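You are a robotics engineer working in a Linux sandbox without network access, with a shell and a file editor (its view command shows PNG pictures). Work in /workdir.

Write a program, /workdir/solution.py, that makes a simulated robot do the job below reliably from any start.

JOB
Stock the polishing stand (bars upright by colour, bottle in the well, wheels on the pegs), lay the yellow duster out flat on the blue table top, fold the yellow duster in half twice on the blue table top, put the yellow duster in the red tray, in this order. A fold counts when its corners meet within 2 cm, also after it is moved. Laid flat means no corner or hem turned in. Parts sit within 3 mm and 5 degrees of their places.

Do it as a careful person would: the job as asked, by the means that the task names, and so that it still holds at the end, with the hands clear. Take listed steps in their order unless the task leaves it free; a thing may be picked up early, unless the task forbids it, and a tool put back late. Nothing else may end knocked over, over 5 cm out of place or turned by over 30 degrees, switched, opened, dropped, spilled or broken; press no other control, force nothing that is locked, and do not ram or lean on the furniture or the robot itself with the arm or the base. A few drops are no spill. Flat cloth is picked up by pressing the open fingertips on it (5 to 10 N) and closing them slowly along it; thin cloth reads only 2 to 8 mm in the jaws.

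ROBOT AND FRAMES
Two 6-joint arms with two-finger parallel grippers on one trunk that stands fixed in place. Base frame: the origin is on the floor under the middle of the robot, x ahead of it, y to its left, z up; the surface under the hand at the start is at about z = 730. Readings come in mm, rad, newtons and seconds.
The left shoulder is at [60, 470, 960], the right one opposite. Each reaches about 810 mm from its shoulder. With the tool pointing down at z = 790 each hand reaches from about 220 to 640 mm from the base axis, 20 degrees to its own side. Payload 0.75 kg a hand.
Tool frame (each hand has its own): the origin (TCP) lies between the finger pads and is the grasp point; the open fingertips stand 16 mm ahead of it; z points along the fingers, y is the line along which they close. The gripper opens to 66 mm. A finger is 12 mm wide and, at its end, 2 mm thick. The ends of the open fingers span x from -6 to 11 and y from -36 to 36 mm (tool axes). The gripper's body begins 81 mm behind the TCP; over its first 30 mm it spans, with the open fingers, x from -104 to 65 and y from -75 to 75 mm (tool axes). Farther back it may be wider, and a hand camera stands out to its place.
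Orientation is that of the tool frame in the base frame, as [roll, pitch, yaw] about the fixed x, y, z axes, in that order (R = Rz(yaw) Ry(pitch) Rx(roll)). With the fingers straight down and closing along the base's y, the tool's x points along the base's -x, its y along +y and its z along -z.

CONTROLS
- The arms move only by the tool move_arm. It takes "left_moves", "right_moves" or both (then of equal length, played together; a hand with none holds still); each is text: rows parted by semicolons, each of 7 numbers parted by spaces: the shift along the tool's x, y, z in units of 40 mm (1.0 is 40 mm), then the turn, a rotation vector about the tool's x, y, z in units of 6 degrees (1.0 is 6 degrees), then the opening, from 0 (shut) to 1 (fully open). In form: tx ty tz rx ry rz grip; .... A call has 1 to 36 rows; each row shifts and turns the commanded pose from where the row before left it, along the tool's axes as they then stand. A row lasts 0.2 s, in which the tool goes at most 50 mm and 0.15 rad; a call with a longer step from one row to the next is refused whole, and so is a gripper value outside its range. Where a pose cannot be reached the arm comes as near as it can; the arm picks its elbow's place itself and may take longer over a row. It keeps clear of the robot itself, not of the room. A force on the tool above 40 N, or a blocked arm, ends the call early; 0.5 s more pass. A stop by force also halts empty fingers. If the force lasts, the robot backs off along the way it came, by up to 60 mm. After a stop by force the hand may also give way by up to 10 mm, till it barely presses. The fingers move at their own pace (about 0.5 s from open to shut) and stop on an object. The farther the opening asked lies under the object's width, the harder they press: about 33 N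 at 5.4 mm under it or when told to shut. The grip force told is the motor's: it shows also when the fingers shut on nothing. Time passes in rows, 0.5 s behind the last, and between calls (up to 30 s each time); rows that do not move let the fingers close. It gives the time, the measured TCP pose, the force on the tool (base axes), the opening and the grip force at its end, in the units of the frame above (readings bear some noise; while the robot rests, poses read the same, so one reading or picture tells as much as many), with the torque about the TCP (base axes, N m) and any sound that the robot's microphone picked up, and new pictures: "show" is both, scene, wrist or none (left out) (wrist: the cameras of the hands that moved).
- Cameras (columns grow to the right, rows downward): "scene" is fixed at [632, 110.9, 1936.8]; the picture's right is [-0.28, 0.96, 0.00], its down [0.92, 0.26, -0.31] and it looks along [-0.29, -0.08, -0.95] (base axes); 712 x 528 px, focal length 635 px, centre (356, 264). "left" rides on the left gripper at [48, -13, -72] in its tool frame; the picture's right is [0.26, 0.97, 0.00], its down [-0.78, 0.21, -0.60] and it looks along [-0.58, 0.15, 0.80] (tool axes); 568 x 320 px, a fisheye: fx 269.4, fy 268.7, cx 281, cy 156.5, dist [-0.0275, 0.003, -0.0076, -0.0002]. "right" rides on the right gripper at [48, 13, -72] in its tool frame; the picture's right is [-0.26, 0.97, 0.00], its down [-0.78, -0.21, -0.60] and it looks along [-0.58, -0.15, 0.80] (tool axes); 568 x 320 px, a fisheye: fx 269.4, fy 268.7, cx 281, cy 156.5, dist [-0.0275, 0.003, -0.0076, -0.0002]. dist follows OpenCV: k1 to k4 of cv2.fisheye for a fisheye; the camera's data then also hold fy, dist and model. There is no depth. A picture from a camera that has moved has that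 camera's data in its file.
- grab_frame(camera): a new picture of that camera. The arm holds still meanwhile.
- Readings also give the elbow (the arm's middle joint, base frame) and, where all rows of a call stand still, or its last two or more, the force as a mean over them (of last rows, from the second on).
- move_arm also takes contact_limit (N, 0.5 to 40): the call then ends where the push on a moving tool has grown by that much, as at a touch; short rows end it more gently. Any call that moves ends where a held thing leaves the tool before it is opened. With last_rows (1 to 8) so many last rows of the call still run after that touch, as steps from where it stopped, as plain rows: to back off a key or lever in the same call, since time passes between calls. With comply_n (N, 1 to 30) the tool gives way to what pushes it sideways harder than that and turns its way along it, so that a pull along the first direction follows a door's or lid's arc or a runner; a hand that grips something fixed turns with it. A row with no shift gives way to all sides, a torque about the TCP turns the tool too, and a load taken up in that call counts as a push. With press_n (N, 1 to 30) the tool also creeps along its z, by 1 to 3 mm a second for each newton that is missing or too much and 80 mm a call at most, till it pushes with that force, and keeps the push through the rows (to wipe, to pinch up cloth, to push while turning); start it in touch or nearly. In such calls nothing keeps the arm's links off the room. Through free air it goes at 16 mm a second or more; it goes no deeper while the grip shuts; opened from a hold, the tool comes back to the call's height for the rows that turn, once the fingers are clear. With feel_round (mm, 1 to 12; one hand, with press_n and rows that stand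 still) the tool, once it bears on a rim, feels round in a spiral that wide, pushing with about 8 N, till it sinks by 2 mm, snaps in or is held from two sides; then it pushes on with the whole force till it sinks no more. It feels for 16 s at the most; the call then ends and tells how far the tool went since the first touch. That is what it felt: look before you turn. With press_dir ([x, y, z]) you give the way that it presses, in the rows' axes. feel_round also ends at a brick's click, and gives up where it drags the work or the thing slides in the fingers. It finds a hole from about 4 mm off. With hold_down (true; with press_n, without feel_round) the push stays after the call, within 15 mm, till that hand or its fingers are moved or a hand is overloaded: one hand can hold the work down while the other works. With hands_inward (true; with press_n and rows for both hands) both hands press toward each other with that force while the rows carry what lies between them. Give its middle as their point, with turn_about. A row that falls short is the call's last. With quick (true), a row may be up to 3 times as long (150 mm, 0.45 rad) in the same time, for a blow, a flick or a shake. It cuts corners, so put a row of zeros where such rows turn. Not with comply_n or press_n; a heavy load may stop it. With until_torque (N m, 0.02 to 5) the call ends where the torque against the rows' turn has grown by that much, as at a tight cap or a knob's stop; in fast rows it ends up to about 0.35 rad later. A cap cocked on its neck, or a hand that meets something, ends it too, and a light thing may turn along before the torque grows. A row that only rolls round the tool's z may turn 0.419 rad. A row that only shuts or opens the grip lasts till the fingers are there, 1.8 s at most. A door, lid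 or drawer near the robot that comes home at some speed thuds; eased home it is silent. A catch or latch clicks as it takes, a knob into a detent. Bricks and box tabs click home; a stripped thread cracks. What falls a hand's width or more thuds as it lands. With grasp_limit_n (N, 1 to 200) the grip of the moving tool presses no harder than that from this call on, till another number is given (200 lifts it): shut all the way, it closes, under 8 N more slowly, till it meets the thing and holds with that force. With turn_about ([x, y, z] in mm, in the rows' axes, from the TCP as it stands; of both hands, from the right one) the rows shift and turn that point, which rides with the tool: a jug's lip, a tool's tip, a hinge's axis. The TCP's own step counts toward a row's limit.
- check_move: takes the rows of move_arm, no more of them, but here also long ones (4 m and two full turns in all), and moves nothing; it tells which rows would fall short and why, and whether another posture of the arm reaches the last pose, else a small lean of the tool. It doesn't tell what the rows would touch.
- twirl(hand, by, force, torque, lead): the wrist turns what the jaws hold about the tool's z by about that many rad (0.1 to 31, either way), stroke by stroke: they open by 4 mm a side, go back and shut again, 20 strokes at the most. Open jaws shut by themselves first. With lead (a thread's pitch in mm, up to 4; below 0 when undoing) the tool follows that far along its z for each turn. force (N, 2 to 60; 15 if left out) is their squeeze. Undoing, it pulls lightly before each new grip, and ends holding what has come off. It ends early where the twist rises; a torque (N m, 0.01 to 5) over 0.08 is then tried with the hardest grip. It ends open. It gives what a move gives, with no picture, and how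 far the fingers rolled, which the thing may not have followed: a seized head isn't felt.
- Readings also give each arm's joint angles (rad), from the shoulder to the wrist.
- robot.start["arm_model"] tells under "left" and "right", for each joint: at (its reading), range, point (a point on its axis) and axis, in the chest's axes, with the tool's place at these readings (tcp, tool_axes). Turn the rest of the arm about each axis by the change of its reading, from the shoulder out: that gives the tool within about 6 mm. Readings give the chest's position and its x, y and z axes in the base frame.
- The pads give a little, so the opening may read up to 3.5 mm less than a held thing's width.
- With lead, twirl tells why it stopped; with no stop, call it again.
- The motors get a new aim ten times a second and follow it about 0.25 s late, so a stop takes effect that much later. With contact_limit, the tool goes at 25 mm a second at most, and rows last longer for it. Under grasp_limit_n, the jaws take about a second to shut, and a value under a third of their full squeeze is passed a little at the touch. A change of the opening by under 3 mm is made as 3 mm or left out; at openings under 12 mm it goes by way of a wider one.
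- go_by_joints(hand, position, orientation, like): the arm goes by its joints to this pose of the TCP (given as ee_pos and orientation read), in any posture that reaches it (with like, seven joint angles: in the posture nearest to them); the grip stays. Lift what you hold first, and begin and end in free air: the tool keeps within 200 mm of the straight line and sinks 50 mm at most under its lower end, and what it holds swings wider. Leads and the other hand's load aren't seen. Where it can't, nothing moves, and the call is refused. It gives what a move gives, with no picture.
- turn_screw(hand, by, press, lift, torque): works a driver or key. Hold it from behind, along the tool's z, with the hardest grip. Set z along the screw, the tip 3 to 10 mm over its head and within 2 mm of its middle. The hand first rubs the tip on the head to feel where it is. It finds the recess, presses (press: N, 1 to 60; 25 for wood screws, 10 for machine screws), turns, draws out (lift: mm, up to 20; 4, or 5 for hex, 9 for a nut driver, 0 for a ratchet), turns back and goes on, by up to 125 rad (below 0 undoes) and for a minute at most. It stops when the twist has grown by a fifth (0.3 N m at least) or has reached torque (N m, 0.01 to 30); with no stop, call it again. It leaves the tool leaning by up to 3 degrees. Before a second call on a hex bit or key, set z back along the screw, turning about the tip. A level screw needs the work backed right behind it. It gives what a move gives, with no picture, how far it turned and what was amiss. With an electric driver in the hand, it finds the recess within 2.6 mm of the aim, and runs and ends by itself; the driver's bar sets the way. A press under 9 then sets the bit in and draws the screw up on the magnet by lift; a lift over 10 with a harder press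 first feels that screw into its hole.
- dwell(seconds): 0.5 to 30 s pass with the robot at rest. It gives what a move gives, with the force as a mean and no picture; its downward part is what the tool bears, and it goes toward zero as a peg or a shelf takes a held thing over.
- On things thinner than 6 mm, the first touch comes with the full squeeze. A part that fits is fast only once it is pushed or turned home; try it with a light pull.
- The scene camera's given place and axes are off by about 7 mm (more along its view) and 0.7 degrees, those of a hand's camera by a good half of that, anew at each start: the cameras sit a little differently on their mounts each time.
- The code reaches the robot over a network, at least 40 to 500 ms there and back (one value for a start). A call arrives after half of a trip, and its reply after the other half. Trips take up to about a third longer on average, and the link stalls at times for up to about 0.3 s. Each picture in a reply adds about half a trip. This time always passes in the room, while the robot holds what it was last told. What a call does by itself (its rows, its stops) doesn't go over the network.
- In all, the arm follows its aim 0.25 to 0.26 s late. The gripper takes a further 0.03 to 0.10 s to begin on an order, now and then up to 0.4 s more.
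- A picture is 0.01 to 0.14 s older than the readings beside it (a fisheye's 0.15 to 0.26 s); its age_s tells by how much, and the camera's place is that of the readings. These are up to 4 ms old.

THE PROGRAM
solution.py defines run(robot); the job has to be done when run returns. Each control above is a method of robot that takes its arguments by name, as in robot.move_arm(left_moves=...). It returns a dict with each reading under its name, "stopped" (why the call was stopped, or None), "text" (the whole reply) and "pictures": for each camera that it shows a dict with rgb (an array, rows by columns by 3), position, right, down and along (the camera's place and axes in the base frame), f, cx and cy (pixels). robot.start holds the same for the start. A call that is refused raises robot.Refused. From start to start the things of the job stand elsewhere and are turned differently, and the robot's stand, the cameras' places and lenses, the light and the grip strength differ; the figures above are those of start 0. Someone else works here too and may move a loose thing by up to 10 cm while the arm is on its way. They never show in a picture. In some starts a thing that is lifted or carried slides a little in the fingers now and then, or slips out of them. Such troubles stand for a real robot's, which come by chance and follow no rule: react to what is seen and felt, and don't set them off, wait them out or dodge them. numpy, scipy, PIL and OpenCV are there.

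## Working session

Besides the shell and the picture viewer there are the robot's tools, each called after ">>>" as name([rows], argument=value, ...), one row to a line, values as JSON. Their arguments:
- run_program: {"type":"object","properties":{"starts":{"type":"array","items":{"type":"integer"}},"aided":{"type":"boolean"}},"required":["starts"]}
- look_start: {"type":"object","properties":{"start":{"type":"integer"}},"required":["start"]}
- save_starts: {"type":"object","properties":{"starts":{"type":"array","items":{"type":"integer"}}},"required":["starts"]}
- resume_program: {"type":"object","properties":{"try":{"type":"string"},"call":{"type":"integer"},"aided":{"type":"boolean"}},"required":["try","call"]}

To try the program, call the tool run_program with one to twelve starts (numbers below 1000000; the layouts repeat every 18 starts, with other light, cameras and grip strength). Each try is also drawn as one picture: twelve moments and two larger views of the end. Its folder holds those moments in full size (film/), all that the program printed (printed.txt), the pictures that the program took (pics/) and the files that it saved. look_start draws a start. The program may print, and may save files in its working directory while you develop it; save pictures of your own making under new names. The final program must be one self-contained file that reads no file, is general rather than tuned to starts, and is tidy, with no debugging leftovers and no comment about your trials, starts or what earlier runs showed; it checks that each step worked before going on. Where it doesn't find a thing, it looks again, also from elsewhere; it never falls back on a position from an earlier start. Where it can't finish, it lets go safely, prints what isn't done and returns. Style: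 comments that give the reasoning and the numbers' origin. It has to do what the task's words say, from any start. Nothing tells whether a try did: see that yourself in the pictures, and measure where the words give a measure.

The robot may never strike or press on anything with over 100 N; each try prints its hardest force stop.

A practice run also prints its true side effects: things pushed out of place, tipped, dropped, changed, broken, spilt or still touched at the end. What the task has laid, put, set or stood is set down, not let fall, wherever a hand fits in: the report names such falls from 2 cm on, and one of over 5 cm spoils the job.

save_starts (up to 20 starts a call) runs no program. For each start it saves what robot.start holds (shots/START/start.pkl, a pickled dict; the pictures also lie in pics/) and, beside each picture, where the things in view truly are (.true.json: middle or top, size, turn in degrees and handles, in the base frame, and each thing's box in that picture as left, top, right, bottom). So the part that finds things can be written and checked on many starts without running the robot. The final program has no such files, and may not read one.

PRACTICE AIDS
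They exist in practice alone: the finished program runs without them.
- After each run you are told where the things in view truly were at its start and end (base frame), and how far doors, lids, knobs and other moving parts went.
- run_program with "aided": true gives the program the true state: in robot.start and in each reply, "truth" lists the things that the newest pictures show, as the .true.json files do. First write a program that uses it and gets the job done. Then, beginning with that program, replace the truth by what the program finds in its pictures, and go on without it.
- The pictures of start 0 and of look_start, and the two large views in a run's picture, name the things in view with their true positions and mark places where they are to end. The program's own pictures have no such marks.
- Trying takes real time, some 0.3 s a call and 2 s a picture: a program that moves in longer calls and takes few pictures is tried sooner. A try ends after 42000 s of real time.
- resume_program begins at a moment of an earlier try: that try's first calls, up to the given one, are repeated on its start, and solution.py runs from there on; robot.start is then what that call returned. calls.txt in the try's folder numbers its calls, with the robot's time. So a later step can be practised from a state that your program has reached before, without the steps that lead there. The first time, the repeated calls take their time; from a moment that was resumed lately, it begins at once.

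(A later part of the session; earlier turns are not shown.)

```bash
cd /workdir && grep -n "^def " dev/folds.py dev/exp.py && grep -n "def spy_corner" -A22 dev/folds.py && grep -n "def rel" -A14 dev/folds.py dev/exp.py && grep -n PEEK solution.py; cat src/45_room.py
```

```text
dev/folds.py:1:def rel(w, tag):
dev/folds.py:7:def G(**k): globals().update(k)
dev/folds.py:8:def straddle2(w, arm, level, edge, inward, span, out, thickness):
dev/folds.py:17:def hem_hold(w, cloth, span, gap, inset, thick):
dev/folds.py:28:def f1u(w, cloth, span=44., gap=6., inset=15., thick=1., pull=-1., rise=135., short=0., low=13.):
dev/folds.py:41:def sm(w, cloth, way, places, thick, tag='sm'): w.smooth(cloth, way, places, thick); return rel(w, tag)
dev/folds.py:42:def f1p(w, cloth, inset=8., span=46., tension=4., way=1, low=9., sweep=60., bias=0., spine=None):
dev/folds.py:64:def f1s(w, c): w.fold_across(c); return rel(w, 'f1s')
dev/folds.py:65:def f2(w, c): w.fold_along(c); return rel(w, 'f2')
dev/folds.py:66:def t1(w, c): w.into_tray(c); return rel(w, 't1')
dev/folds.py:67:def crease(w, cloth, places, floor=4.):
dev/folds.py:71:def pk(w, c, sx=-1, sy=-1):
dev/folds.py:74:def t2(w, cloth, span=52., stop=38., back=45., thick=4., top=70., tag='t2'):
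dev/folds.py:87:def dab(w, cloth, back=8., force=10., places=((-37, 50), (0, 25), (37, 50)), tag='dab'):
dev/exp.py:1:def lay(w, arms, y, apart, x0, x1, L, headings=None, speed=18, z1=8):
dev/exp.py:6:def iron(w, outs, span=36):
dev/exp.py:12:def near_pair(c):
dev/exp.py:16:def gaps(c):
dev/exp.py:18:def quad(cloth):
dev/exp.py:27:def peek(w, arm, spot, yaw, lean=0., lowest=90):
dev/exp.py:30:def scan(w, arm, a, b, count, yaw=0., lean=-20., height=150.):
dev/exp.py:38:def queued():
# ---------------------------------------------------------------- keeping the hand clear

TIP_X = 3.4                             # the middle of the fingertips along the tool's x
FLIGHT = 105.0                          # over the table; the tallest thing, the bottle in its well, is 86


def spaced(*ranges):
    return np.array(list(itertools.product(*(np.linspace(a, b, int((b - a) / 14) + 2) if b > a else [a]
                                             for a, b in ranges))))


# The gripper's body as described, and a box round the camera.
HAND_BODY = np.vstack([spaced((-104, 65), (-75, 75), (-81, -81)), spaced((30, 72), (-34, 34), (-61, -61)),
                       spaced((72, 72), (-34, 34), (-110, -75)), spaced((65, 65), (-75, 75), (-125, -95)),
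                       spaced((-104, -104), (-40, 40), (-125, -95)), spaced((45, 45), (-40, 40), (-200, -140))])


def hand_points(width):
    """Points on the hand in the tool frame. The fingers widen and thicken from their tips on."""
    fingers = [(x, side * (width / 2 + out), TIP - up) for up in range(0, 76, 6) for side in (-1, 1)
               for x in (-1.4 - 0.19 * up, 8.2 + 0.15 * up) for out in (0.0, 2 + 0.6 * up)]
    return np.vstack([fingers, HAND_BODY])


class Columns:
    """Obstacles as upright columns: (pose, half sizes, rounding, top over the table) each."""

    def __init__(self, columns):
        self.middles = np.array([pose.p[:2] for pose, *_ in columns])
        self.turns = np.exp(-1j * np.array([pose.yaw for pose, *_ in columns]))
        self.halves, self.radii, self.tops = (np.array([column[k] for column in columns], float) for k in (1, 2, 3))

    def clearance(self, points):
        local = ((points[:, None, :2] - self.middles) @ (1, 1j)) * self.turns
        dx, dy = np.abs(local.real) - self.halves[:, 0], np.abs(local.imag) - self.halves[:, 1]
        aside = np.hypot(dx.clip(0), dy.clip(0)) + np.maximum(dx, dy).clip(None, 0) - self.radii
        over = points[:, 2:] - TABLE_Z - self.tops
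        return (np.hypot(aside.clip(0), over.clip(0)) + np.maximum(aside, over).clip(None, 0)).min()


class Pilot(Finder):
    """Moves the hands between the things."""

    def obstacles(self, but=None):
        stand = self.stand
        columns = [(on_table(PLATFORM_X - 500, 0), (500, 590), 0, PLATFORM_Z - TABLE_Z),
                   (self.table * Pose((TABLE_HALF[0] + 470, 0, 0)), (500, 2000), 0, 2000),    # the wall's rails
                   (stand * Pose((np.mean(RACK[:2]), np.mean(RACK[2:]), 0)),
                    (np.ptp(RACK[:2]) / 2, np.ptp(RACK[2:]) / 2), 0, RACK_TOP),
                   (stand * Pose((*WELL, 0)), (0, 0), WELL_RADIUS, RACK_TOP)]
        columns += [(stand * Pose((*peg, 0)), (0, 0), 5, PEG_TOP) for peg in PEGS]
        columns += [(self.tray * Pose(R=rot_z(k * np.pi / 2)) * Pose((TRAY_HALF - 3, 0, 0)), (3, TRAY_HALF), 0, TRAY_RIM)
                    for k in range(4)]
        for part in self.loose + self.seated:
            if part is but:
                continue
            top = part.points[:, 2].max() - TABLE_Z
            if part.upright and part.kind != "bar":
                columns.append((part.pose, (0, 0), SHAPES[part.kind][:, 0].max(), top))
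            else:
                (x, y), size, angle = cv2.minAreaRect(part.points[:, :2].astype(np.float32))
                columns.append((on_table(x, y, angle * DEG), np.divide(size, 2), 0, top))
        return Columns(columns)

    def fly(self, arm, goal, load=np.zeros((0, 3)), opening=None, but=None):
        """Swing to a goal, by the lowest arc that keeps the hand and its load (tool frame) clear."""
        columns, here = self.obstacles(but), arm.pose
        points = np.vstack([hand_points(max(arm.width, opening or 0)), load])
        enough = min(15.0, columns.clearance(here(points)) - 3, columns.clearance(goal(points)) - 3)
        ways = []
        for height in (0, FLIGHT + 10, FLIGHT + 50, FLIGHT + 100):
            a, b = (pose.raised(max(0.0, TABLE_Z + height - pose(points)[:, 2].min())) for pose in (here, goal))
            path = (line(here, a) if a.p[2] > here.p[2] else []) + arm.swing(b, a)
            path += line(b, goal) if b.p[2] > goal.p[2] else []
            ways.append((min(columns.clearance(pose(points)) for pose in path), path))
            if ways[-1][0] > enough:
                break
        return self.play({arm: max(ways, key=lambda way: way[0])[1]}, None if opening is None else {arm: opening})
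```

```bash
cd /workdir && grep -n "spy_corner\|PEEK" -r solution.py dev/*.py src | head; sed -n 1,7p dev/folds.py; sed -n 71,73p dev/folds.py; grep -n "def viewpoint" -A25 src/*.py; grep -n "def park" -A22 src/*.py;  grep -n "def hovering" -A8 src/*.py
```

```text
solution.py:842:note = cloth_truth = checkpoint = spy_corner = lambda *words: None  # dbg
solution.py:2552:    if ok is not None and PEEK:
solution.py:2554:            spy_corner(w, m - (size[0] / 2 - 15) * ahead + side * (size[1] / 2 - 15) * left_of(ahead))
solution.py:2556:PEEK = False
solution.py:2694:PEEK = True
dev/debug.py:78:    if ok is not None and PEEK:
dev/debug.py:80:            spy_corner(w, m - (size[0] / 2 - 15) * ahead + side * (size[1] / 2 - 15) * left_of(ahead))
dev/debug.py:82:PEEK = False
dev/lib.py:842:note = cloth_truth = checkpoint = spy_corner = lambda *words: None  # dbg
dev/main_f1.py:1:def spy_corner(w, spot):
def rel(w, tag):
    w.release(); cloth = w.duster(); t = true(w, 'yellow duster')[0]; c = np.array(t['own_corners']) - (0, 0, 730)
    m, ahead, size = cloth.frame(); local = np.c_[(c[:, :2] - m) @ np.array([ahead, left_of(ahead)]).T, c[:, 2]]
    gaps = {'%d%d' % (i, j): round(norm(c[i] - c[j])) for i in range(4) for j in range(i) if norm(c[i] - c[j]) < 120}
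    note('=', tag, np.round(local).astype(int).tolist(), 'top', round(t['top_z'] - 730), gaps if len(gaps) < 3 else max(gaps.values()), np.round(size), round(angle_of(ahead) / DEG))
    checkpoint(w); return cloth
def G(**k): globals().update(k)
def pk(w, c, sx=-1, sy=-1):
    m, ahead, size = c.frame(); pose = w.viewpoint(w.left, at(m + sx * (size[0] / 2 - 25) * ahead + sy * (size[1] / 2 - 25) * left_of(ahead), 0), -20 * DEG, 0., 80)
    if pose: w.fly(w.left, pose, opening=66); w.look(w.left); w.park()
src/30_world.py:250:    def viewpoint(self, arm, target, yaw, lean, lowest=150.0):
src/30_world.py-251-        """The nearest pose in reach whose camera has `target` in the free part of its picture."""
src/30_world.py-252-        R = hand_turn(yaw, lean)
src/30_world.py-253-        sight = R @ unit(np.array([-0.4, -0.08 * np.sign(self.given[arm.name].p[1]), 0.92]))
src/30_world.py-254-        for distance in range(150, 560, 20):
src/30_world.py-255-            pose = Pose(target - distance * sight - R @ self.given[arm.name].p, R)
src/30_world.py-256-            if (pose.p[2] > TABLE_Z + lowest and arm.room(pose) > 0.03 and pose.p[0] > PLATFORM_X + 60
src/30_world.py-257-                    and pose.p[0] < self.table.p[0] + TABLE_HALF[0] - 150):
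src/30_world.py-258-                return pose
src/30_world.py-259-        return None
src/30_world.py-260-
src/30_world.py-261-    def calibrate(self):
src/30_world.py-262-        self.park()
src/30_world.py-263-        if not any(self.find_table_and_stand(self.look()) for _ in range(3)):
src/30_world.py-264-            raise Failed("the stand and the table were not found")
src/30_world.py-265-        # Views of the stand that differ in heading and lean separate the joints' errors;
src/30_world.py-266-        # views along the table's edges carry the fit into the rest of the left arm's work space.
src/30_world.py-267-        plans = {self.right: [(0, 0), (50, 10), (-45, 0), (80, 25), (10, -20), (25, 30)],
src/30_world.py-268-                 self.left: [(-55, 20), (-85, 30), (-30, 35), (-110, 20), (-65, 40)]}
src/30_world.py-269-        for arm, turns in plans.items():
src/30_world.py-270-            views, seen = [], 0
src/30_world.py-271-            for yaw, lean in turns:
src/30_world.py-272-                pose = self.viewpoint(arm, self.stand.p, yaw * DEG, lean * DEG)
src/30_world.py-273-                if pose is None or seen == 4:
src/30_world.py-274-                    continue
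src/30_world.py-275-                self.play({arm: arm.swing(pose)})
src/30_world.py:210:    def park(self, *arms):
src/30_world.py-211-        """Beside the shoulders the hands hide nothing of the table from above."""
src/30_world.py-212-        paths = {}
src/30_world.py-213-        for arm in arms or self.arms:
src/30_world.py-214-            outward = np.sign(arm.shoulder[1])
src/30_world.py-215-            goal = Pose(arm.shoulder + (215, outward * 170, 10), hand_turn(outward * 20 * DEG))
src/30_world.py-216-            if norm(arm.pose.p - goal.p) > 40:
src/30_world.py-217-                paths[arm] = arm.swing(goal)
src/30_world.py-218-        if paths:
src/30_world.py-219-            self.play(paths)
src/30_world.py-220-
src/30_world.py-221-    def find_table_and_stand(self, view):
src/30_world.py-222-        """First places of both in the scene camera's picture. True if they are found."""
src/30_world.py-223-        def best_of(edges, trials, blur):
src/30_world.py-224-            return max(trials, key=lambda t: edge_score(view, on_table(*t).inv() * view.pose, edges, blur))
src/30_world.py-225-
src/30_world.py-226-        blue = blobs((norm(view.chroma - view.reference) < 0.09) & view.clear, 5000)
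src/30_world.py-227-        if not blue:
src/30_world.py-228-            return False
src/30_world.py-229-        spots = view.lift(mask_pixels(grown(blue[0], -2)), 0)[:, :2]
src/30_world.py-230-        middle = np.percentile(spots, (1, 99), axis=0).mean(0)
src/30_world.py-231-        trials = itertools.product(middle[0] + np.arange(-60, 61, 10), middle[1] + np.arange(-100, 101, 10),
src/30_world.py-232-                                   np.arange(-8, 9, 2) * DEG)
src/50_stock.py:34:def hovering(tool, height):
src/50_stock.py-35-    """The tool drawn back along the fingers till their tips are so high over the table."""
src/50_stock.py-36-    tips = tool((TIP_X, 0, TIP))[2] - TABLE_Z
src/50_stock.py-37-    return tool.backed(max(0.0, height - tips) / -tool.R[2, 2])
src/50_stock.py-38-
src/50_stock.py-39-
src/50_stock.py-40-class Seat:
src/50_stock.py-41-    """A part's place. `rim` is how far over it the part meets the pocket, well or peg."""
src/50_stock.py-42-
```

```bash
cd /workdir && cp dev/folds.py dev/folds_old.py && cat > dev/folds.py <<'E'
def rel(w, tag):
    w.release(); cloth = w.duster(); report(w, tag, cloth); return cloth
def G(**k): globals().update(k)
def pk(w, c, sx=-1, sy=-1, arm=None, yaw=-20, lean=0, low=80):
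    arm = arm or w.left
    m, ahead, size = c.frame(); pose = w.viewpoint(arm, at(m + sx * (size[0] / 2 - 25) * ahead + sy * (size[1] / 2 - 25) * left_of(ahead), 0), yaw * DEG, lean * DEG, low)
    if pose: w.fly(arm, pose, opening=66); w.look(arm); w.park()
def side(w, target, dist=260, height=110):
    """right hand's camera from the near right"""
    arm = w.right
    for lean in (50, 40, 30, 20):
        pose = w.viewpoint(arm, target, 50 * DEG, lean * DEG, height)
        if pose: break
    if pose: w.fly(arm, pose.backed(100), opening=66)
def walk(w, cloth, steps=((8, 46), (40, 36), (73, 36)), lift=0., spy=True):
    arm = w.left
    middle, ahead, size = cloth.frame()
    centre, length = cloth.chord(middle, left_of(ahead), 40)
    for k, (inset, span) in enumerate(steps):
        spot = centre + (size[0] / 2 - inset) * ahead
        pose = w.pinch_pose(arm, spot, ahead, span=span)
        if k: 
            w.hold_still({arm: span}, 2); w.go(arm, hovering(arm.pose, 30), hovering(pose, 30), speed=15)
            w.look(arm)
            w.go(arm, hovering(pose, 18), speed=15); w.play({arm: [pose.raised(9)]}); w.press(arm, PRESS, 8)
        else: w.touch(arm, pose, span, PRESS)
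        widths = closing(span, 6); z = tips(arm)[2] - 730
        w.stroke(arm, [arm.pose] * len(widths), widths, PRESS)
        note('walk', inset, 'z', z, tips(arm)[2] - 730, 'w', arm.width, 'lean', np.arccos(min(1, -pose.R[2, 2])) / DEG)
        if lift and k < len(steps) - 1:
            here = arm.pose; w.go(arm, here.raised(lift), here.raised(5), speed=15)
    return centre, ahead
def level_carry(w, arm, points, heading, lean, speed):
    points = paced([tips(arm), *points], speed); near = heading_of(arm.pose)
    hs = np.linspace(near, near + wrap(heading - near), len(points))
    opts = [[tips_at(p, h, lean, t * np.sign(np.sin(bearing(arm, p) - h))) for t in TILTS] for p, h in zip(points, hs)]
    w.bear({arm: w.carried(arm, opts, 0)})
def s2(w, cloth, steps=((8, 46), (40, 36), (73, 36)), lift=0., hang=126., sweep=60., spy=True):
    arm = w.left
    centre, ahead = walk(w, cloth, steps, lift)
    heading = heading_of(arm.pose); lean = np.arcsin(arm.pose.R[:2, 2] @ rot_z(heading)[:2, 0])
    way = w.tray.R[:2, 1]; here = tips(arm)[:2]
    end = np.array([w.tray.p[0], w.lane[1] - 60]); start = end - (hang + sweep) * way
    heading += wrap(angle_of(way) - np.pi / 2 - angle_of(ahead))
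    level_carry(w, arm, [at(here, 0.6 * hang), at(here, hang + 25), at(start, hang + 25)], heading, lean, 15)
    if spy:
        side(w, at(start, 70)); w.look(w.right); w.park(w.right); cloth_truth(w, 'hang')
    lay = [(hang + sweep - 12, hang + 2), (hang, 0.86 * hang), (0.72 * hang, 0.72 * hang), (0.45 * hang, 0.56 * hang),
           (0.2 * hang, 0.32 * hang), (3, 22), (0, 11)]
    level_carry(w, arm, [at(end - step * way, height) for step, height in lay], heading, lean, 14)
    w.let_go(arm)
    c = rel(w, 's2'); pk(w, c); return c
E
cat > dev/resume.txt <<'E'
079_start0/ck300.pkl
079_start0/ck280.pkl
093_start0/ck300.pkl
101_start36/ck252.pkl
101_start36/ck236.pkl
101_start41/ck239.pkl
101_start41/ck223.pkl
101_start43/ck401.pkl
101_start47/ck262.pkl
101_start47/ck246.pkl
101_start37/ck255.pkl
101_start37/ck271.pkl
101_start40/ck220.pkl
E
echo "s2(w, c)" > dev/queue.txt; ./b.sh main_k5; tail -3 runs/101_start36/calls.txt | cut -c1-200; grep -n "^252\|^ *252" runs/101_start36/calls.txt | cut -c1-200
```

```text
294 644.9 s move_arm
295 645.1 s grab_frame
296 648.7 s move_arm
252:252 533.9 s grab_frame
```

>>> resume_program(try="101_start36", call=252, aided=true)

```text
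start 36: the program ran to its end; ended at 614 s after 32 calls; force stops 0; side effects: none; picture: runs/102_start36/film.png
truly, at the start (base frame, mm): compound bar middle [380.0, -221.0, 766.0], turned -118.0 degrees; compound bar middle [386.0, -277.0, 766.0], turned 44.0 degrees; compound bar middle [316.0, 28.0, 766.0], turned 109.0 degrees; felt wheel middle [332.0, -69.0, 739.0], turned 58.0 degrees; felt wheel middle [305.0, -216.0, 739.0], turned 76.0 degrees; felt wheel middle [303.0, -331.0, 739.0], turned 110.0 degrees; polish bottle middle [433.0, -381.0, 770.0], turned -48.0 degrees; yellow duster middle [505.0, 97.0, 750.0], its own corners [[527.0, 59.0, 731.0], [508.0, -37.0, 733.0], [458.0, 104.0, 799.0], [561.0, 197.0, 731.0]], 30% lying open; blue table top top [493.0, 80.0, 730.0], turned 90.0 degrees; red tray top [450.0, 375.0, 734.0], turned 90.0 degrees
truly, at the end (base frame, mm): compound bar middle [563.0, -142.0, 774.0], turned 90.0 degrees; compound bar middle [561.0, -203.0, 774.0], turned 91.0 degrees; compound bar middle [562.0, -261.0, 774.0], turned 90.0 degrees; felt wheel middle [500.0, -230.0, 747.0], turned 18.0 degrees; felt wheel middle [500.0, -314.0, 747.0], turned 39.0 degrees; felt wheel middle [500.0, -146.0, 747.0], turned 88.0 degrees; polish bottle middle [561.0, -330.0, 778.0], turned -15.0 degrees; yellow duster middle [457.0, 146.0, 737.0], its own corners [[422.0, 118.0, 731.0], [410.0, 53.0, 731.0], [382.0, 77.0, 733.0], [406.0, 87.0, 735.0]], 28% lying open; blue table top top [493.0, 80.0, 730.0], turned 90.0 degrees; red tray top [450.0, 375.0, 734.0], turned 90.0 degrees; brown spares box left lid wing middle [332.0, -685.0, 731.0], turned to 0.0 degrees (shut 90.0, open 0.0); white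 tray middle [192.0, 682.0, 740.0], turned 0.0 degrees; brown spares box lid middle [428.0, -688.0, 731.0], turned to 0.0 degrees (shut 90.0, open 0.0); brown spares box lid flap middle [428.0, -587.0, 731.0], turned to 0.0 degrees (shut 90.0, open 0.0); brown spares box left back ear middle [322.0, -795.0, 731.0], turned to 0.0 degrees (shut 90.0, open 0.0); brown spares box back wall middle [428.0, -795.0, 731.0], turned to -0.0 degrees (shut 90.0, open 0.0)
truly, parts that move: brown spares box left lid wing turns from 90 (shut) to 0 (open) degrees: 0 at the start, 0 to 0 on the way, 0 at the end; brown spares box lid flap turns from 90 (shut) to 0 (open) degrees: 0 at the start, 0 to 0 on the way, 0 at the end; brown spares box lid turns from 90 (shut) to 0 (open) degrees: 0 at the start, 0 to 0 on the way, 0 at the end; brown spares box left back ear turns from 90 (shut) to 0 (open) degrees: 0 at the start, 0 to 0 on the way, 0 at the end; brown spares box right lid wing turns from 90 (shut) to 0 (open) degrees: 0 at the start, 0 to 0 on the way, 0 at the end; brown spares box back wall turns from 90 (shut) to 0 (open) degrees: -0 at the start, -0 to -0 on the way, -0 at the end
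```

```bash
cd /workdir; grep -v CHECKP runs/102_start36/out.txt | cut -c1-220; python3 dev/raw.py 3 0.8 102:all
```

```text
[0 0s 1070w] resumed /workdir/runs/101_start36/ck252.pkl 0.61
[252 0s 1070w] JOB s2(w, c)
[253 0s 1071w] = start [[-66, 150, 1], [-67, -143, 1], [-69, -147, 3], [-70, 140, 2]] top 14 GAP [(5, 4), (10, 10)] [148. 295.] short 5 fill 0.995 3 None
[257 544s 1097w] pressed left [459.9  74.6 733.2] [ 2.  -2.   3.2] [-1.1  0.6 10.4] heading 2.67 lean 0.00
[258 552s 1140w] walk 8 z 3.21 3.30 w 5.20 lean 0.00
[265 564s 1201w] walk 40 z 3.14 3.14 w 4.10 lean 0.00
[272 580s 1309w] walk 73 z 3.05 3.05 w 3.70 lean 0.00
[276 592s 1362w] hang CLOTH [[408, 80, 1], [398, 22, 1], [393, -9, 8], [394, 44, 12]] top 156.00 open 0.11
[281 604s 1399w] = s2 [[-37, -21, 1], [-58, -84, 1], [-82, -56, 3], [-57, -50, 5]] top 24 GAP [66 66] [156. 162.] short 24 fill 0.955 8 None
```

View /workdir/v/a.png

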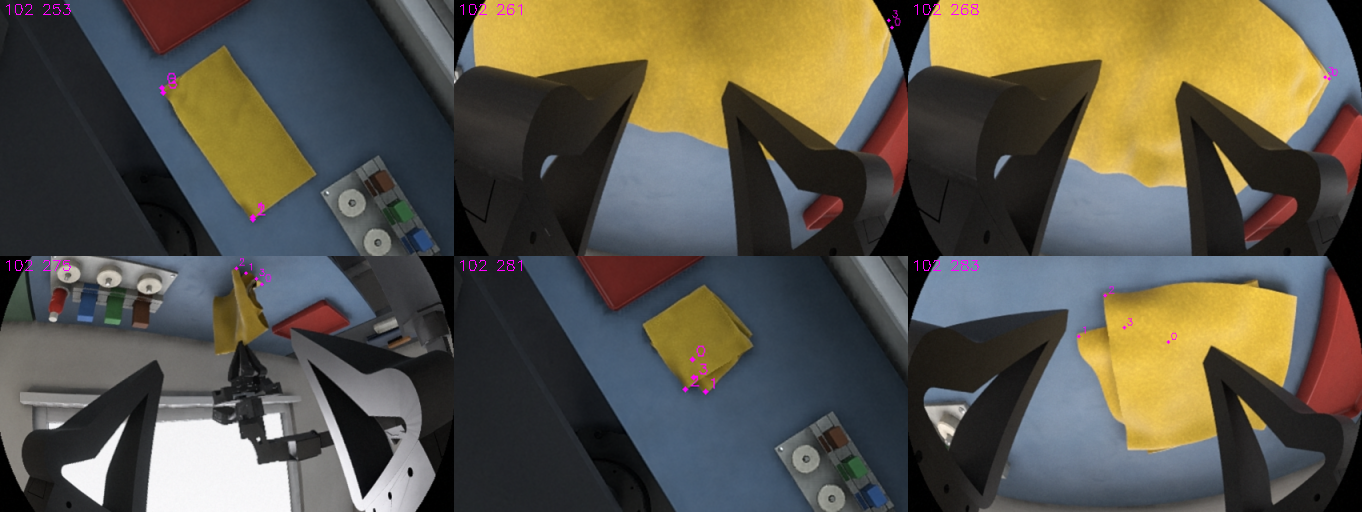

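```bash
cd /workdir
cat >> dev/folds.py <<'E'
def side_look(w, cloth, arm=None, sy=-1):
    """low views of the corner stack"""
    arm = arm or w.right
    m, ahead, size = cloth.frame(); corner = m - size[0] / 2 * ahead + sy * size[1] / 2 * left_of(ahead)
    for yaw, lean, back, h in ((45, 35, 25, 40), (45, 10, -20, 45)):
        way = rot_z(-sy * yaw * DEG)[:2, 0]
        pose = tips_at(at(corner - back * way, h), angle_of(way), lean * DEG)
        gap = w.obstacles().clearance(pose(hand_points(66)))
        note('side', yaw, lean, arm.room(pose), gap)
        if arm.room(pose) > 0.02 and gap > 5:
            w.fly(arm, pose, opening=66); w.look(arm)
    w.go(arm, hovering(arm.pose, FLIGHT)); w.park()
def t3(w, cloth, span=60., thick=4., aside=0., hang=112., sweep=35., sy=-1):
    arm, (middle, ahead, size) = w.left, cloth.frame()
    edge, out = cloth.end(sy * left_of(ahead), size[0], middle, 60)
    w.straddle(arm, cloth.nearest(edge - aside * ahead), -out, span, thick)
    heading = heading_of(arm.pose); lean = np.arcsin(arm.pose.R[:2, 2] @ rot_z(heading)[:2, 0])
    way = sy * w.tray.R[:2, 1]; here = tips(arm)[:2]
    end = w.tray.p[:2] + 48 * way - aside * w.tray.R[:2, 0]; start = end - (hang + sweep) * way
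    heading += wrap(angle_of(way) - angle_of(out))
    level_carry(w, arm, [at(here - 20 * out, 55), at(here - 70 * out, hang + 20), at(here - 100 * out, hang + 55), at(start, hang + 55)], heading, lean, 15)
    cloth_truth(w, 'hang!')
    lay = [(hang + sweep - 5, hang + 10), (hang, 0.86 * hang), (0.72 * hang, 0.72 * hang), (0.45 * hang, 0.56 * hang),
           (0.2 * hang, 0.32 * hang), (3, 24), (0, 18)]
    level_carry(w, arm, [at(end - step * way, height + 4) for step, height in lay], heading, lean, 14)
    w.press(arm, PRESS, 12)
    cloth_truth(w, 'down!')
    pin, level, widths = tips(arm) - np.r_[arm.width / 2 * way, 0], arm.pose.R, np.linspace(13, 55, 9)
    w.stroke(arm, [w.pinning(pin, level, way, width, 0.0) for width in widths], widths, PRESS)
    w.go(arm, hovering(arm.pose, FLIGHT), speed=15)
    c = rel(w, 't3'); pk(w, c); return c
E
echo "101_start36/ck278.pkl" >> dev/resume.txt
echo "side_look(w, c); t3(w, c)" > dev/queue.txt; ./b.sh main_k5
```

```text
(no output)
```

>>> resume_program(try="101_start36", call=278, aided=true)

```text
start 36: the program ran to its end; ended at 629 s after 10 calls; force stops 0; side effects: duster is still touched; picture: runs/103_start36/film.png
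truly, at the start (base frame, mm): compound bar middle [380.0, -221.0, 766.0], turned -118.0 degrees; compound bar middle [386.0, -277.0, 766.0], turned 44.0 degrees; compound bar middle [316.0, 28.0, 766.0], turned 109.0 degrees; felt wheel middle [332.0, -69.0, 739.0], turned 58.0 degrees; felt wheel middle [305.0, -216.0, 739.0], turned 76.0 degrees; felt wheel middle [303.0, -331.0, 739.0], turned 110.0 degrees; polish bottle middle [433.0, -381.0, 770.0], turned -48.0 degrees; yellow duster middle [505.0, 97.0, 750.0], its own corners [[527.0, 59.0, 731.0], [508.0, -37.0, 733.0], [458.0, 104.0, 799.0], [561.0, 197.0, 731.0]], 30% lying open; blue table top top [493.0, 80.0, 730.0], turned 90.0 degrees; red tray top [450.0, 375.0, 734.0], turned 90.0 degrees
truly, at the end (base frame, mm): compound bar middle [563.0, -142.0, 774.0], turned 90.0 degrees; compound bar middle [561.0, -203.0, 774.0], turned 91.0 degrees; compound bar middle [562.0, -261.0, 774.0], turned 90.0 degrees; felt wheel middle [500.0, -230.0, 747.0], turned 18.0 degrees; felt wheel middle [500.0, -314.0, 747.0], turned 39.0 degrees; felt wheel middle [500.0, -146.0, 747.0], turned 88.0 degrees; polish bottle middle [561.0, -330.0, 778.0], turned -15.0 degrees; yellow duster middle [405.0, -2.0, 737.0], its own corners [[347.0, -69.0, 757.0], [349.0, -70.0, 731.0], [345.0, -73.0, 733.0], [350.0, -75.0, 751.0]], 23% lying open; blue table top top [493.0, 80.0, 730.0], turned 90.0 degrees; red tray top [450.0, 375.0, 734.0], turned 90.0 degrees; brown spares box left lid wing middle [332.0, -685.0, 731.0], turned to 0.0 degrees (shut 90.0, open 0.0); brown spares box lid middle [428.0, -688.0, 731.0], turned to 0.0 degrees (shut 90.0, open 0.0); brown spares box lid flap middle [428.0, -587.0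, 731.0], turned to 0.0 degrees (shut 90.0, open 0.0); brown spares box left back ear middle [322.0, -795.0, 731.0], turned to 0.0 degrees (shut 90.0, open 0.0); brown spares box back wall middle [428.0, -795.0, 731.0], turned to -0.0 degrees (shut 90.0, open 0.0); brown spares box right lid wing middle [524.0, -685.0, 731.0], turned to 0.0 degrees (shut 90.0, open 0.0)
truly, parts that move: brown spares box left lid wing turns from 90 (shut) to 0 (open) degrees: 0 at the start, 0 to 0 on the way, 0 at the end; brown spares box lid turns from 90 (shut) to 0 (open) degrees: 0 at the start, 0 to 0 on the way, 0 at the end; brown spares box lid flap turns from 90 (shut) to 0 (open) degrees: 0 at the start, 0 to 0 on the way, 0 at the end; brown spares box left back ear turns from 90 (shut) to 0 (open) degrees: 0 at the start, 0 to 0 on the way, 0 at the end; brown spares box back wall turns from 90 (shut) to 0 (open) degrees: -0 at the start, -0 to -0 on the way, -0 at the end; brown spares box right lid wing turns from 90 (shut) to 0 (open) degrees: 0 at the start, 0 to 0 on the way, 0 at the end
```

```bash
cd /workdir; grep -v CHECKP runs/103_start36/out.txt | cut -c1-220; python3 dev/raw.py 3 0.8 103:all
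```

```text
[0 0s 142w] resumed /workdir/runs/101_start36/ck278.pkl 0.47
[278 0s 142w] JOB side_look(w, c); t3(w, c)
[279 0s 143w] = start [[-64, -69, 16], [-69, -65, 1], [-71, -68, 2], [-68, -73, 16]] top 21 GAP [17  8] [148. 147.] short 7 fill 0.999 0 None
[279 0s 143w] side 45 35 -0.04 -4.55
[279 0s 143w] side 45 10 0.52 58.26
[287 626s 165w] pressed left [405.  -45.8 734.9] [ 1.2 -1.4  2.9] [-8.3 14.3  9.9] heading 0.85 lean 24.28
[288 628s 176w] TEXT left hand out of reach, approached as far as the arm can: row 7 (row 7: joint 2 at its end (1 is at the shoulder); short by 1.0 mm and 0.017 rad)
[288 628s 176w] pinched left [404.1 -15.8   6.9] [  2.3 -22.1  -2.2] 26.60
[288 628s 176w] Traceback (most recent call last):
  File "solution.py", line 2686, in run
    exec(job, globals(), dict(w=w, c=cloth))
    ~~~~^^^^^^^^^^^^^^^^^^^^^^^^^^^^^^^^^^^^
  File "<string>", line 1, in <module>
  File "solution.py", line 2666, in t3
    w.straddle(arm, cloth.nearest(edge - aside * ahead), -out, span, thick)
    ~~~~~~~~~~^^^^^^^^^^^^^^^^^^^^^^^^^^^^^^^^^^^^^^^^^^^^^^^^^^^^^^^^^^^^^
  File "solution.py", line 2360, in straddle
    self.check_hold(arm)
    ~~~~~~~~~~~~~~~^^^^^
  File "solution.py", line 1898, in check_hold
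    raise Lost
<run_path>.Lost
```

View /workdir/v/a.png

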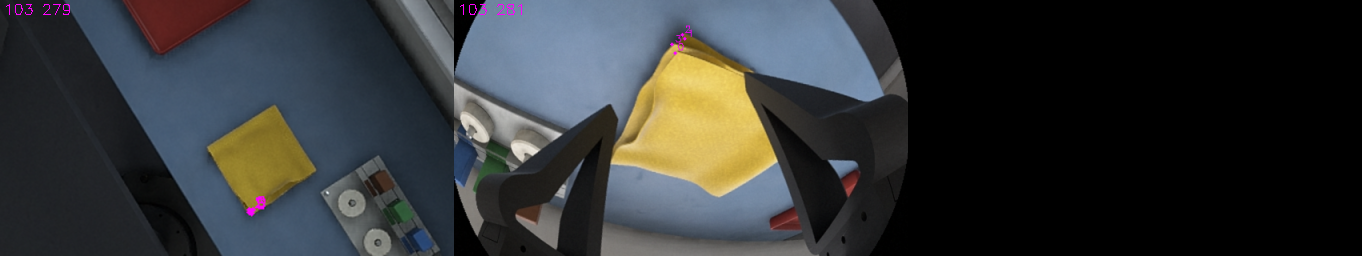

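```bash
cd /workdir && cat >> dev/folds.py <<'E'
def t4(w, cloth, span=60., thick=4., aside=0., hang=112., sweep=35., sy=-1, carry=True, tag='t4'):
    arm, (middle, ahead, size) = w.right, cloth.frame()
    edge, out = cloth.end(sy * left_of(ahead), size[0], middle, 60)
    w.straddle(arm, cloth.nearest(edge - aside * ahead), -out, span, thick)
    cloth_truth(w, 'held!')
    heading = heading_of(arm.pose); lean = np.arcsin(arm.pose.R[:2, 2] @ rot_z(heading)[:2, 0])
    way = out; here = tips(arm)[:2]
    if carry:
        end = here; start = end - (hang + sweep) * way
        level_carry(w, arm, [at(here - 20 * out, 55), at(here - 70 * out, hang + 20), at(here - 100 * out, hang + 55), at(start, hang + 55)], heading, lean, 15)
        cloth_truth(w, 'hang!')
        lay = [(hang + sweep - 5, hang + 10), (hang, 0.86 * hang), (0.72 * hang, 0.72 * hang), (0.45 * hang, 0.56 * hang),
               (0.2 * hang, 0.32 * hang), (3, 24), (0, 18)]
        level_carry(w, arm, [at(end - step * way, height) for step, height in lay], heading, lean, 14)
        w.press(arm, PRESS, 12)
        cloth_truth(w, 'down!')
    pin, level, widths = tips(arm) - np.r_[arm.width / 2 * way, 0], arm.pose.R, np.linspace(13, 55, 9)
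    w.stroke(arm, [w.pinning(pin, level, way, width, 0.0) for width in widths], widths, PRESS)
    w.go(arm, hovering(arm.pose, FLIGHT), speed=15)
    c = rel(w, tag); side_look(w, c); return c
E
sed -i 's/for yaw, lean, back, h in ((45, 35, 25, 40), (45, 10, -20, 45)):/for yaw, lean, back, h in ((45, 25, -15, 35), (45, 10, -10, 45)):/' dev/folds.py
echo "c = t4(w, c, carry=False); t4(w, c)" > dev/queue.txt; ./b.sh main_k5
```

```text
(no output)
```

>>> resume_program(try="101_start36", call=278, aided=true)

```text
start 36: the program ran to its end; ended at 691 s after 38 calls; force stops 0; side effects: none; picture: runs/104_start36/film.png
truly, at the start (base frame, mm): compound bar middle [380.0, -221.0, 766.0], turned -118.0 degrees; compound bar middle [386.0, -277.0, 766.0], turned 44.0 degrees; compound bar middle [316.0, 28.0, 766.0], turned 109.0 degrees; felt wheel middle [332.0, -69.0, 739.0], turned 58.0 degrees; felt wheel middle [305.0, -216.0, 739.0], turned 76.0 degrees; felt wheel middle [303.0, -331.0, 739.0], turned 110.0 degrees; polish bottle middle [433.0, -381.0, 770.0], turned -48.0 degrees; yellow duster middle [505.0, 97.0, 750.0], its own corners [[527.0, 59.0, 731.0], [508.0, -37.0, 733.0], [458.0, 104.0, 799.0], [561.0, 197.0, 731.0]], 30% lying open; blue table top top [493.0, 80.0, 730.0], turned 90.0 degrees; red tray top [450.0, 375.0, 734.0], turned 90.0 degrees
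truly, at the end (base frame, mm): compound bar middle [563.0, -142.0, 774.0], turned 90.0 degrees; compound bar middle [561.0, -203.0, 774.0], turned 91.0 degrees; compound bar middle [562.0, -261.0, 774.0], turned 90.0 degrees; felt wheel middle [500.0, -230.0, 747.0], turned 18.0 degrees; felt wheel middle [500.0, -314.0, 747.0], turned 39.0 degrees; felt wheel middle [500.0, -146.0, 747.0], turned 88.0 degrees; polish bottle middle [561.0, -330.0, 778.0], turned -15.0 degrees; yellow duster middle [421.0, 45.0, 736.0], its own corners [[355.0, -32.0, 741.0], [357.0, -18.0, 731.0], [354.0, -22.0, 731.0], [356.0, -32.0, 740.0]], 26% lying open; blue table top top [493.0, 80.0, 730.0], turned 90.0 degrees; red tray top [450.0, 375.0, 734.0], turned 90.0 degrees; brown spares box left lid wing middle [332.0, -685.0, 731.0], turned to 0.0 degrees (shut 90.0, open 0.0); white tray middle [192.0, 682.0, 740.0], turned 0.0 degrees; brown spares box lid middle [428.0, -688.0, 731.0], turned to 0.0 degrees (shut 90.0, open 0.0); brown spares box lid flap middle [428.0, -587.0, 731.0], turned to 0.0 degrees (shut 90.0, open 0.0); brown spares box left back ear middle [322.0, -795.0, 731.0], turned to 0.0 degrees (shut 90.0, open 0.0); brown spares box back wall middle [428.0, -795.0, 731.0], turned to -0.0 degrees (shut 90.0, open 0.0)
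truly, parts that move: brown spares box left lid wing turns from 90 (shut) to 0 (open) degrees: 0 at the start, 0 to 0 on the way, 0 at the end; brown spares box lid flap turns from 90 (shut) to 0 (open) degrees: 0 at the start, 0 to 0 on the way, 0 at the end; brown spares box lid turns from 90 (shut) to 0 (open) degrees: 0 at the start, 0 to 0 on the way, 0 at the end; brown spares box left back ear turns from 90 (shut) to 0 (open) degrees: 0 at the start, 0 to 0 on the way, 0 at the end; brown spares box back wall turns from 90 (shut) to 0 (open) degrees: -0 at the start, -0 to -0 on the way, -0 at the end; brown spares box right lid wing turns from 90 (shut) to 0 (open) degrees: 0 at the start, 0 to 0 on the way, 0 at the end
```

```bash
cd /workdir; grep -v CHECKP runs/104_start36/out.txt | cut -c1-220; python3 dev/raw.py 3 0.8 104:all
```

```text
[0 0s 0w] resumed /workdir/runs/101_start36/ck278.pkl 0.47
[278 0s 0w] JOB c = t4(w, c, carry=False); t4(w, c)
[279 0s 1w] = start [[-64, -69, 16], [-69, -65, 1], [-71, -68, 2], [-68, -73, 16]] top 21 GAP [17  8] [148. 147.] short 6 fill 0.999 0 None
[283 615s 12w] pressed right [404.1 -45.4 734.1] [ 0.4 -1.   2.1] [ -9.5 -10.7  11.4] heading 1.63 lean 3.81
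[284 618s 25w] pinched right [403.2 -15.5   6.1] [ 9.2  0.6 -1.8] 8.10
[285 618s 27w] held! CLOTH [[350, -30, 48], [361, -48, 6], [353, -48, 22], [352, -40, 41]] top 48.00 open 0.22
[289 628s 43w] = t4 [[-64, -72, 18], [-64, -65, 1], [-67, -69, 2], [-67, -72, 17]] top 20 GAP [18  8] [148. 146.] short 6 fill 0.996 2 None
[289 628s 43w] side 45 25 0.17 39.12
[291 633s 48w] side 45 10 0.50 59.31
[299 651s 65w] pressed right [410.9 -26.9 734.2] [ 1.  -0.4  2.2] [-7.9 -7.6 12.3] heading 2.07 lean 3.81
[300 655s 84w] pinched right [409.7   3.    6.2] [ 9.1  0.1 -1.7] 6.70
[301 655s 85w] held! CLOTH [[355, -2, 50], [369, -30, 7], [360, -28, 24], [362, -10, 43]] top 50.00 open 0.22
[303 660s 113w] hang! CLOTH [[340, 110, 171], [363, 108, 138], [351, 104, 147], [343, 106, 164]] top 182.00 open 0.12
[306 666s 147w] down! CLOTH [[355, 5, 50], [363, -20, 1], [358, -22, 17], [356, -10, 39]] top 50.00 open 0.23
[310 677s 165w] = t4 [[-66, -76, 11], [-64, -62, 1], [-67, -66, 1], [-65, -76, 10]] top 21 GAP [17 14] [148. 146.] short 6 fill 0.997 0 None
[310 677s 165w] side 45 25 0.23 48.44
[312 682s 169w] side 45 10 0.43 68.35
```

View /workdir/v/a.png

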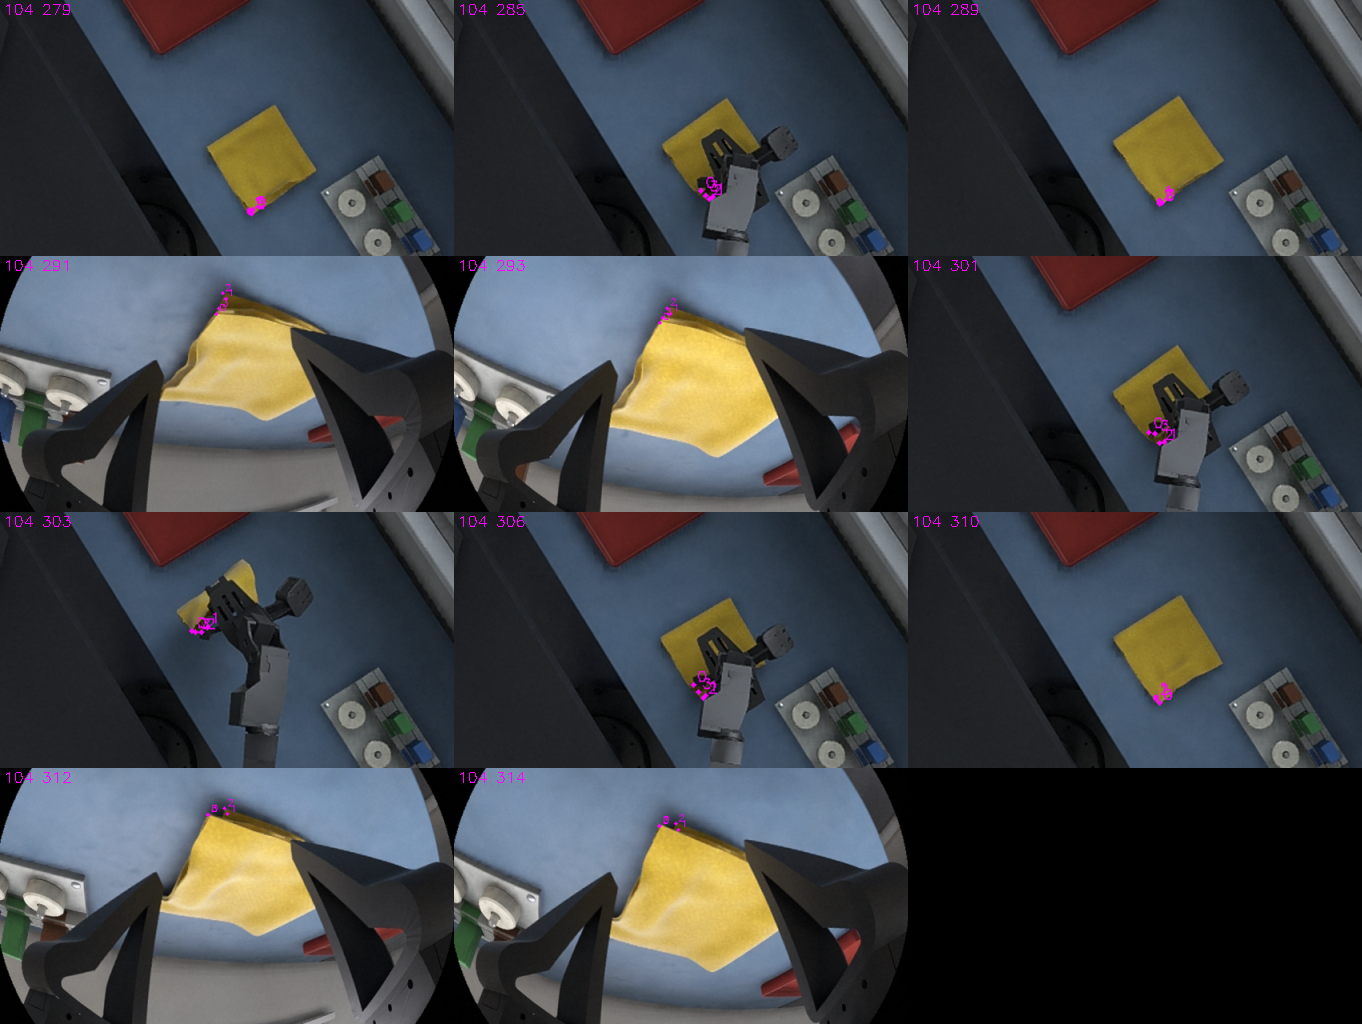

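```bash
cd /workdir
cat dev/off.py | head -50; cat dev/t31.py; sed -n 1,103p src/00_head.py | grep -n "=" | head -60; grep -n "TABLE_HALF\|PLATFORM_X\|TRAY_HALF.*=\|STAND_BOX.*=" src/30_world.py | head
```

```text
from lib import *
import lib,pickle,glob,sys
sys.path.insert(0,'/workdir')
from mont import mont
np.set_printoptions(suppress=True,precision=1,linewidth=220)
def load(f):
    d=pickle.load(open(f,'rb'));L=d['lens']
    pic=dict(rgb=d['rgb'],f=L['focal'][0],fy=L['focal'][1],cx=L['centre'][0],cy=L['centre'][1],dist=L['dist'])
    v=View(pic,Pose(d['p'],d['R']));v.clear=np.unpackbits(d['clear'])[:v.clear.size].reshape(v.clear.shape)>0;v.reference=d['ref'];v.d=d;v.name=d['name'];v.truth=d['truth']
    v.hands={k:Pose(p,R) for k,(p,R,w) in d['hands'].items()}
    return v
def img(v,s=1): return cv2.resize(v.rgb.astype(np.uint8),None,fx=s,fy=s,interpolation=cv2.INTER_CUBIC)
def dots(im,px,s=1,c=(255,0,255),r=1):
    for u in np.atleast_2d(px):
        if abs(u).max()<5000: cv2.circle(im,tuple(((u+.5)*s-.5).round().astype(int).tolist()),r,c,-1)
    return im
def show(ims,cols=2,s=1,labels=None,out='/workdir/v/a.png'): mont(ims,cols,s,out,labels)
"""dry-run next_move with the history that the run had: t31.py run:n,n[:done]"""
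from dry import *
import time,dry,os,re
dry.VERB=bool(os.environ.get('V'))
for a in sys.argv[1:]:
    d,ns,*rest=a.split(':'); log=open('/workdir/runs/%s/out.txt'%d).read()
    for f in sorted(glob.glob('/workdir/runs/%s/ck*.pkl'%d)):
        n=f[-7:-4]
        if ns!='all' and n not in ns.split(','): continue
        if not os.path.exists('/workdir/runs/%s/v%s.pkl'%(d,n)): continue
        m=re.search(r'\[%d \S+ \S+\] DOING (\S+)'%int(n),log)
        done=rest[0] if rest else m.group(1)[:-1] if m else 'T'
        w=restore(f); c=cloth_in(load('/workdir/runs/%s/v%s.pkl'%(d,n))); t=time.time()
        if done.rstrip('!I').endswith('W') and 'true_hem' not in w.__dict__: w.true_hem=Y
        l,m=w.next_move(c,done); print('==',d[4:],n,done,'->',l,'%.1fs'%(time.time()-t),'%.2f'%(c.area/SIDE**2),' '.join('%d%s/%d/d%.1f/c%.1f'%(h.length,'W'*h.whole,angle_of(h.inward)/DEG,h.doubt,h.chance) for h in c.hems()[:4]),flush=True)
        lib.note=lambda *a: note(*[x for x in a if not isinstance(x,np.ndarray) or abs(x).max()>60]) if dry.VERB or 'TIGHT' in a[0] else None
        if os.environ.get('GO'):
            try: m(); w.release()
            except Lost: print('   LOST')
14:TABLE_Z = 730.0
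15:TABLE_HALF = np.array([240.0, 500.0])
16:PLATFORM_X, PLATFORM_Z = 182.0, 836.0   # front edge and top of the slab that carries the arms
17:TIP = 16.0                              # the fingertips stand this far ahead of the TCP
18:FULL_OPEN = 66.0
19:UP = np.array([0.0, 0.0, 1.0])
20:DOWN = np.diag([-1.0, 1.0, -1.0])       # fingers down, closing along y, hand camera on the robot's side
21:DEG = np.pi / 180
29:    c, s = np.cos(angle), np.sin(angle)
34:    c, s = np.cos(angle), np.sin(angle)
46:def wrap(angle, period=2 * np.pi):
51:    return vector / (np.linalg.norm(vector, axis=-1, keepdims=True) + 1e-12)
55:    return np.linalg.norm(vector, axis=-1)
63:def hand_turn(yaw, lean=0.0):
71:    def __init__(self, p=(0.0, 0.0, 0.0), R=np.eye(3)):
72:        self.p, self.R = np.array(p, float), np.array(R, float)
83:    def moved(self, shift, turn=(0.0, 0.0, 0.0)):
102:def on_table(x, y, yaw=0.0):
5:STAND_BOX = (-62.0, 62.0, -130.0, 130.0, 0.0, RACK_TOP)
31:    x, y = TABLE_HALF - 0.7             # the rim is a little rounded
129:            view.cover(box_points(-240, PLATFORM_X, -590, 590, PLATFORM_Z - 60, PLATFORM_Z), 0)
139:        return (np.abs(self.table.inv()(points)[..., :2]) < TABLE_HALF + margin).all(-1)
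256:            if (pose.p[2] > TABLE_Z + lowest and arm.room(pose) > 0.03 and pose.p[0] > PLATFORM_X + 60
257:                    and pose.p[0] < self.table.p[0] + TABLE_HALF[0] - 150):
```

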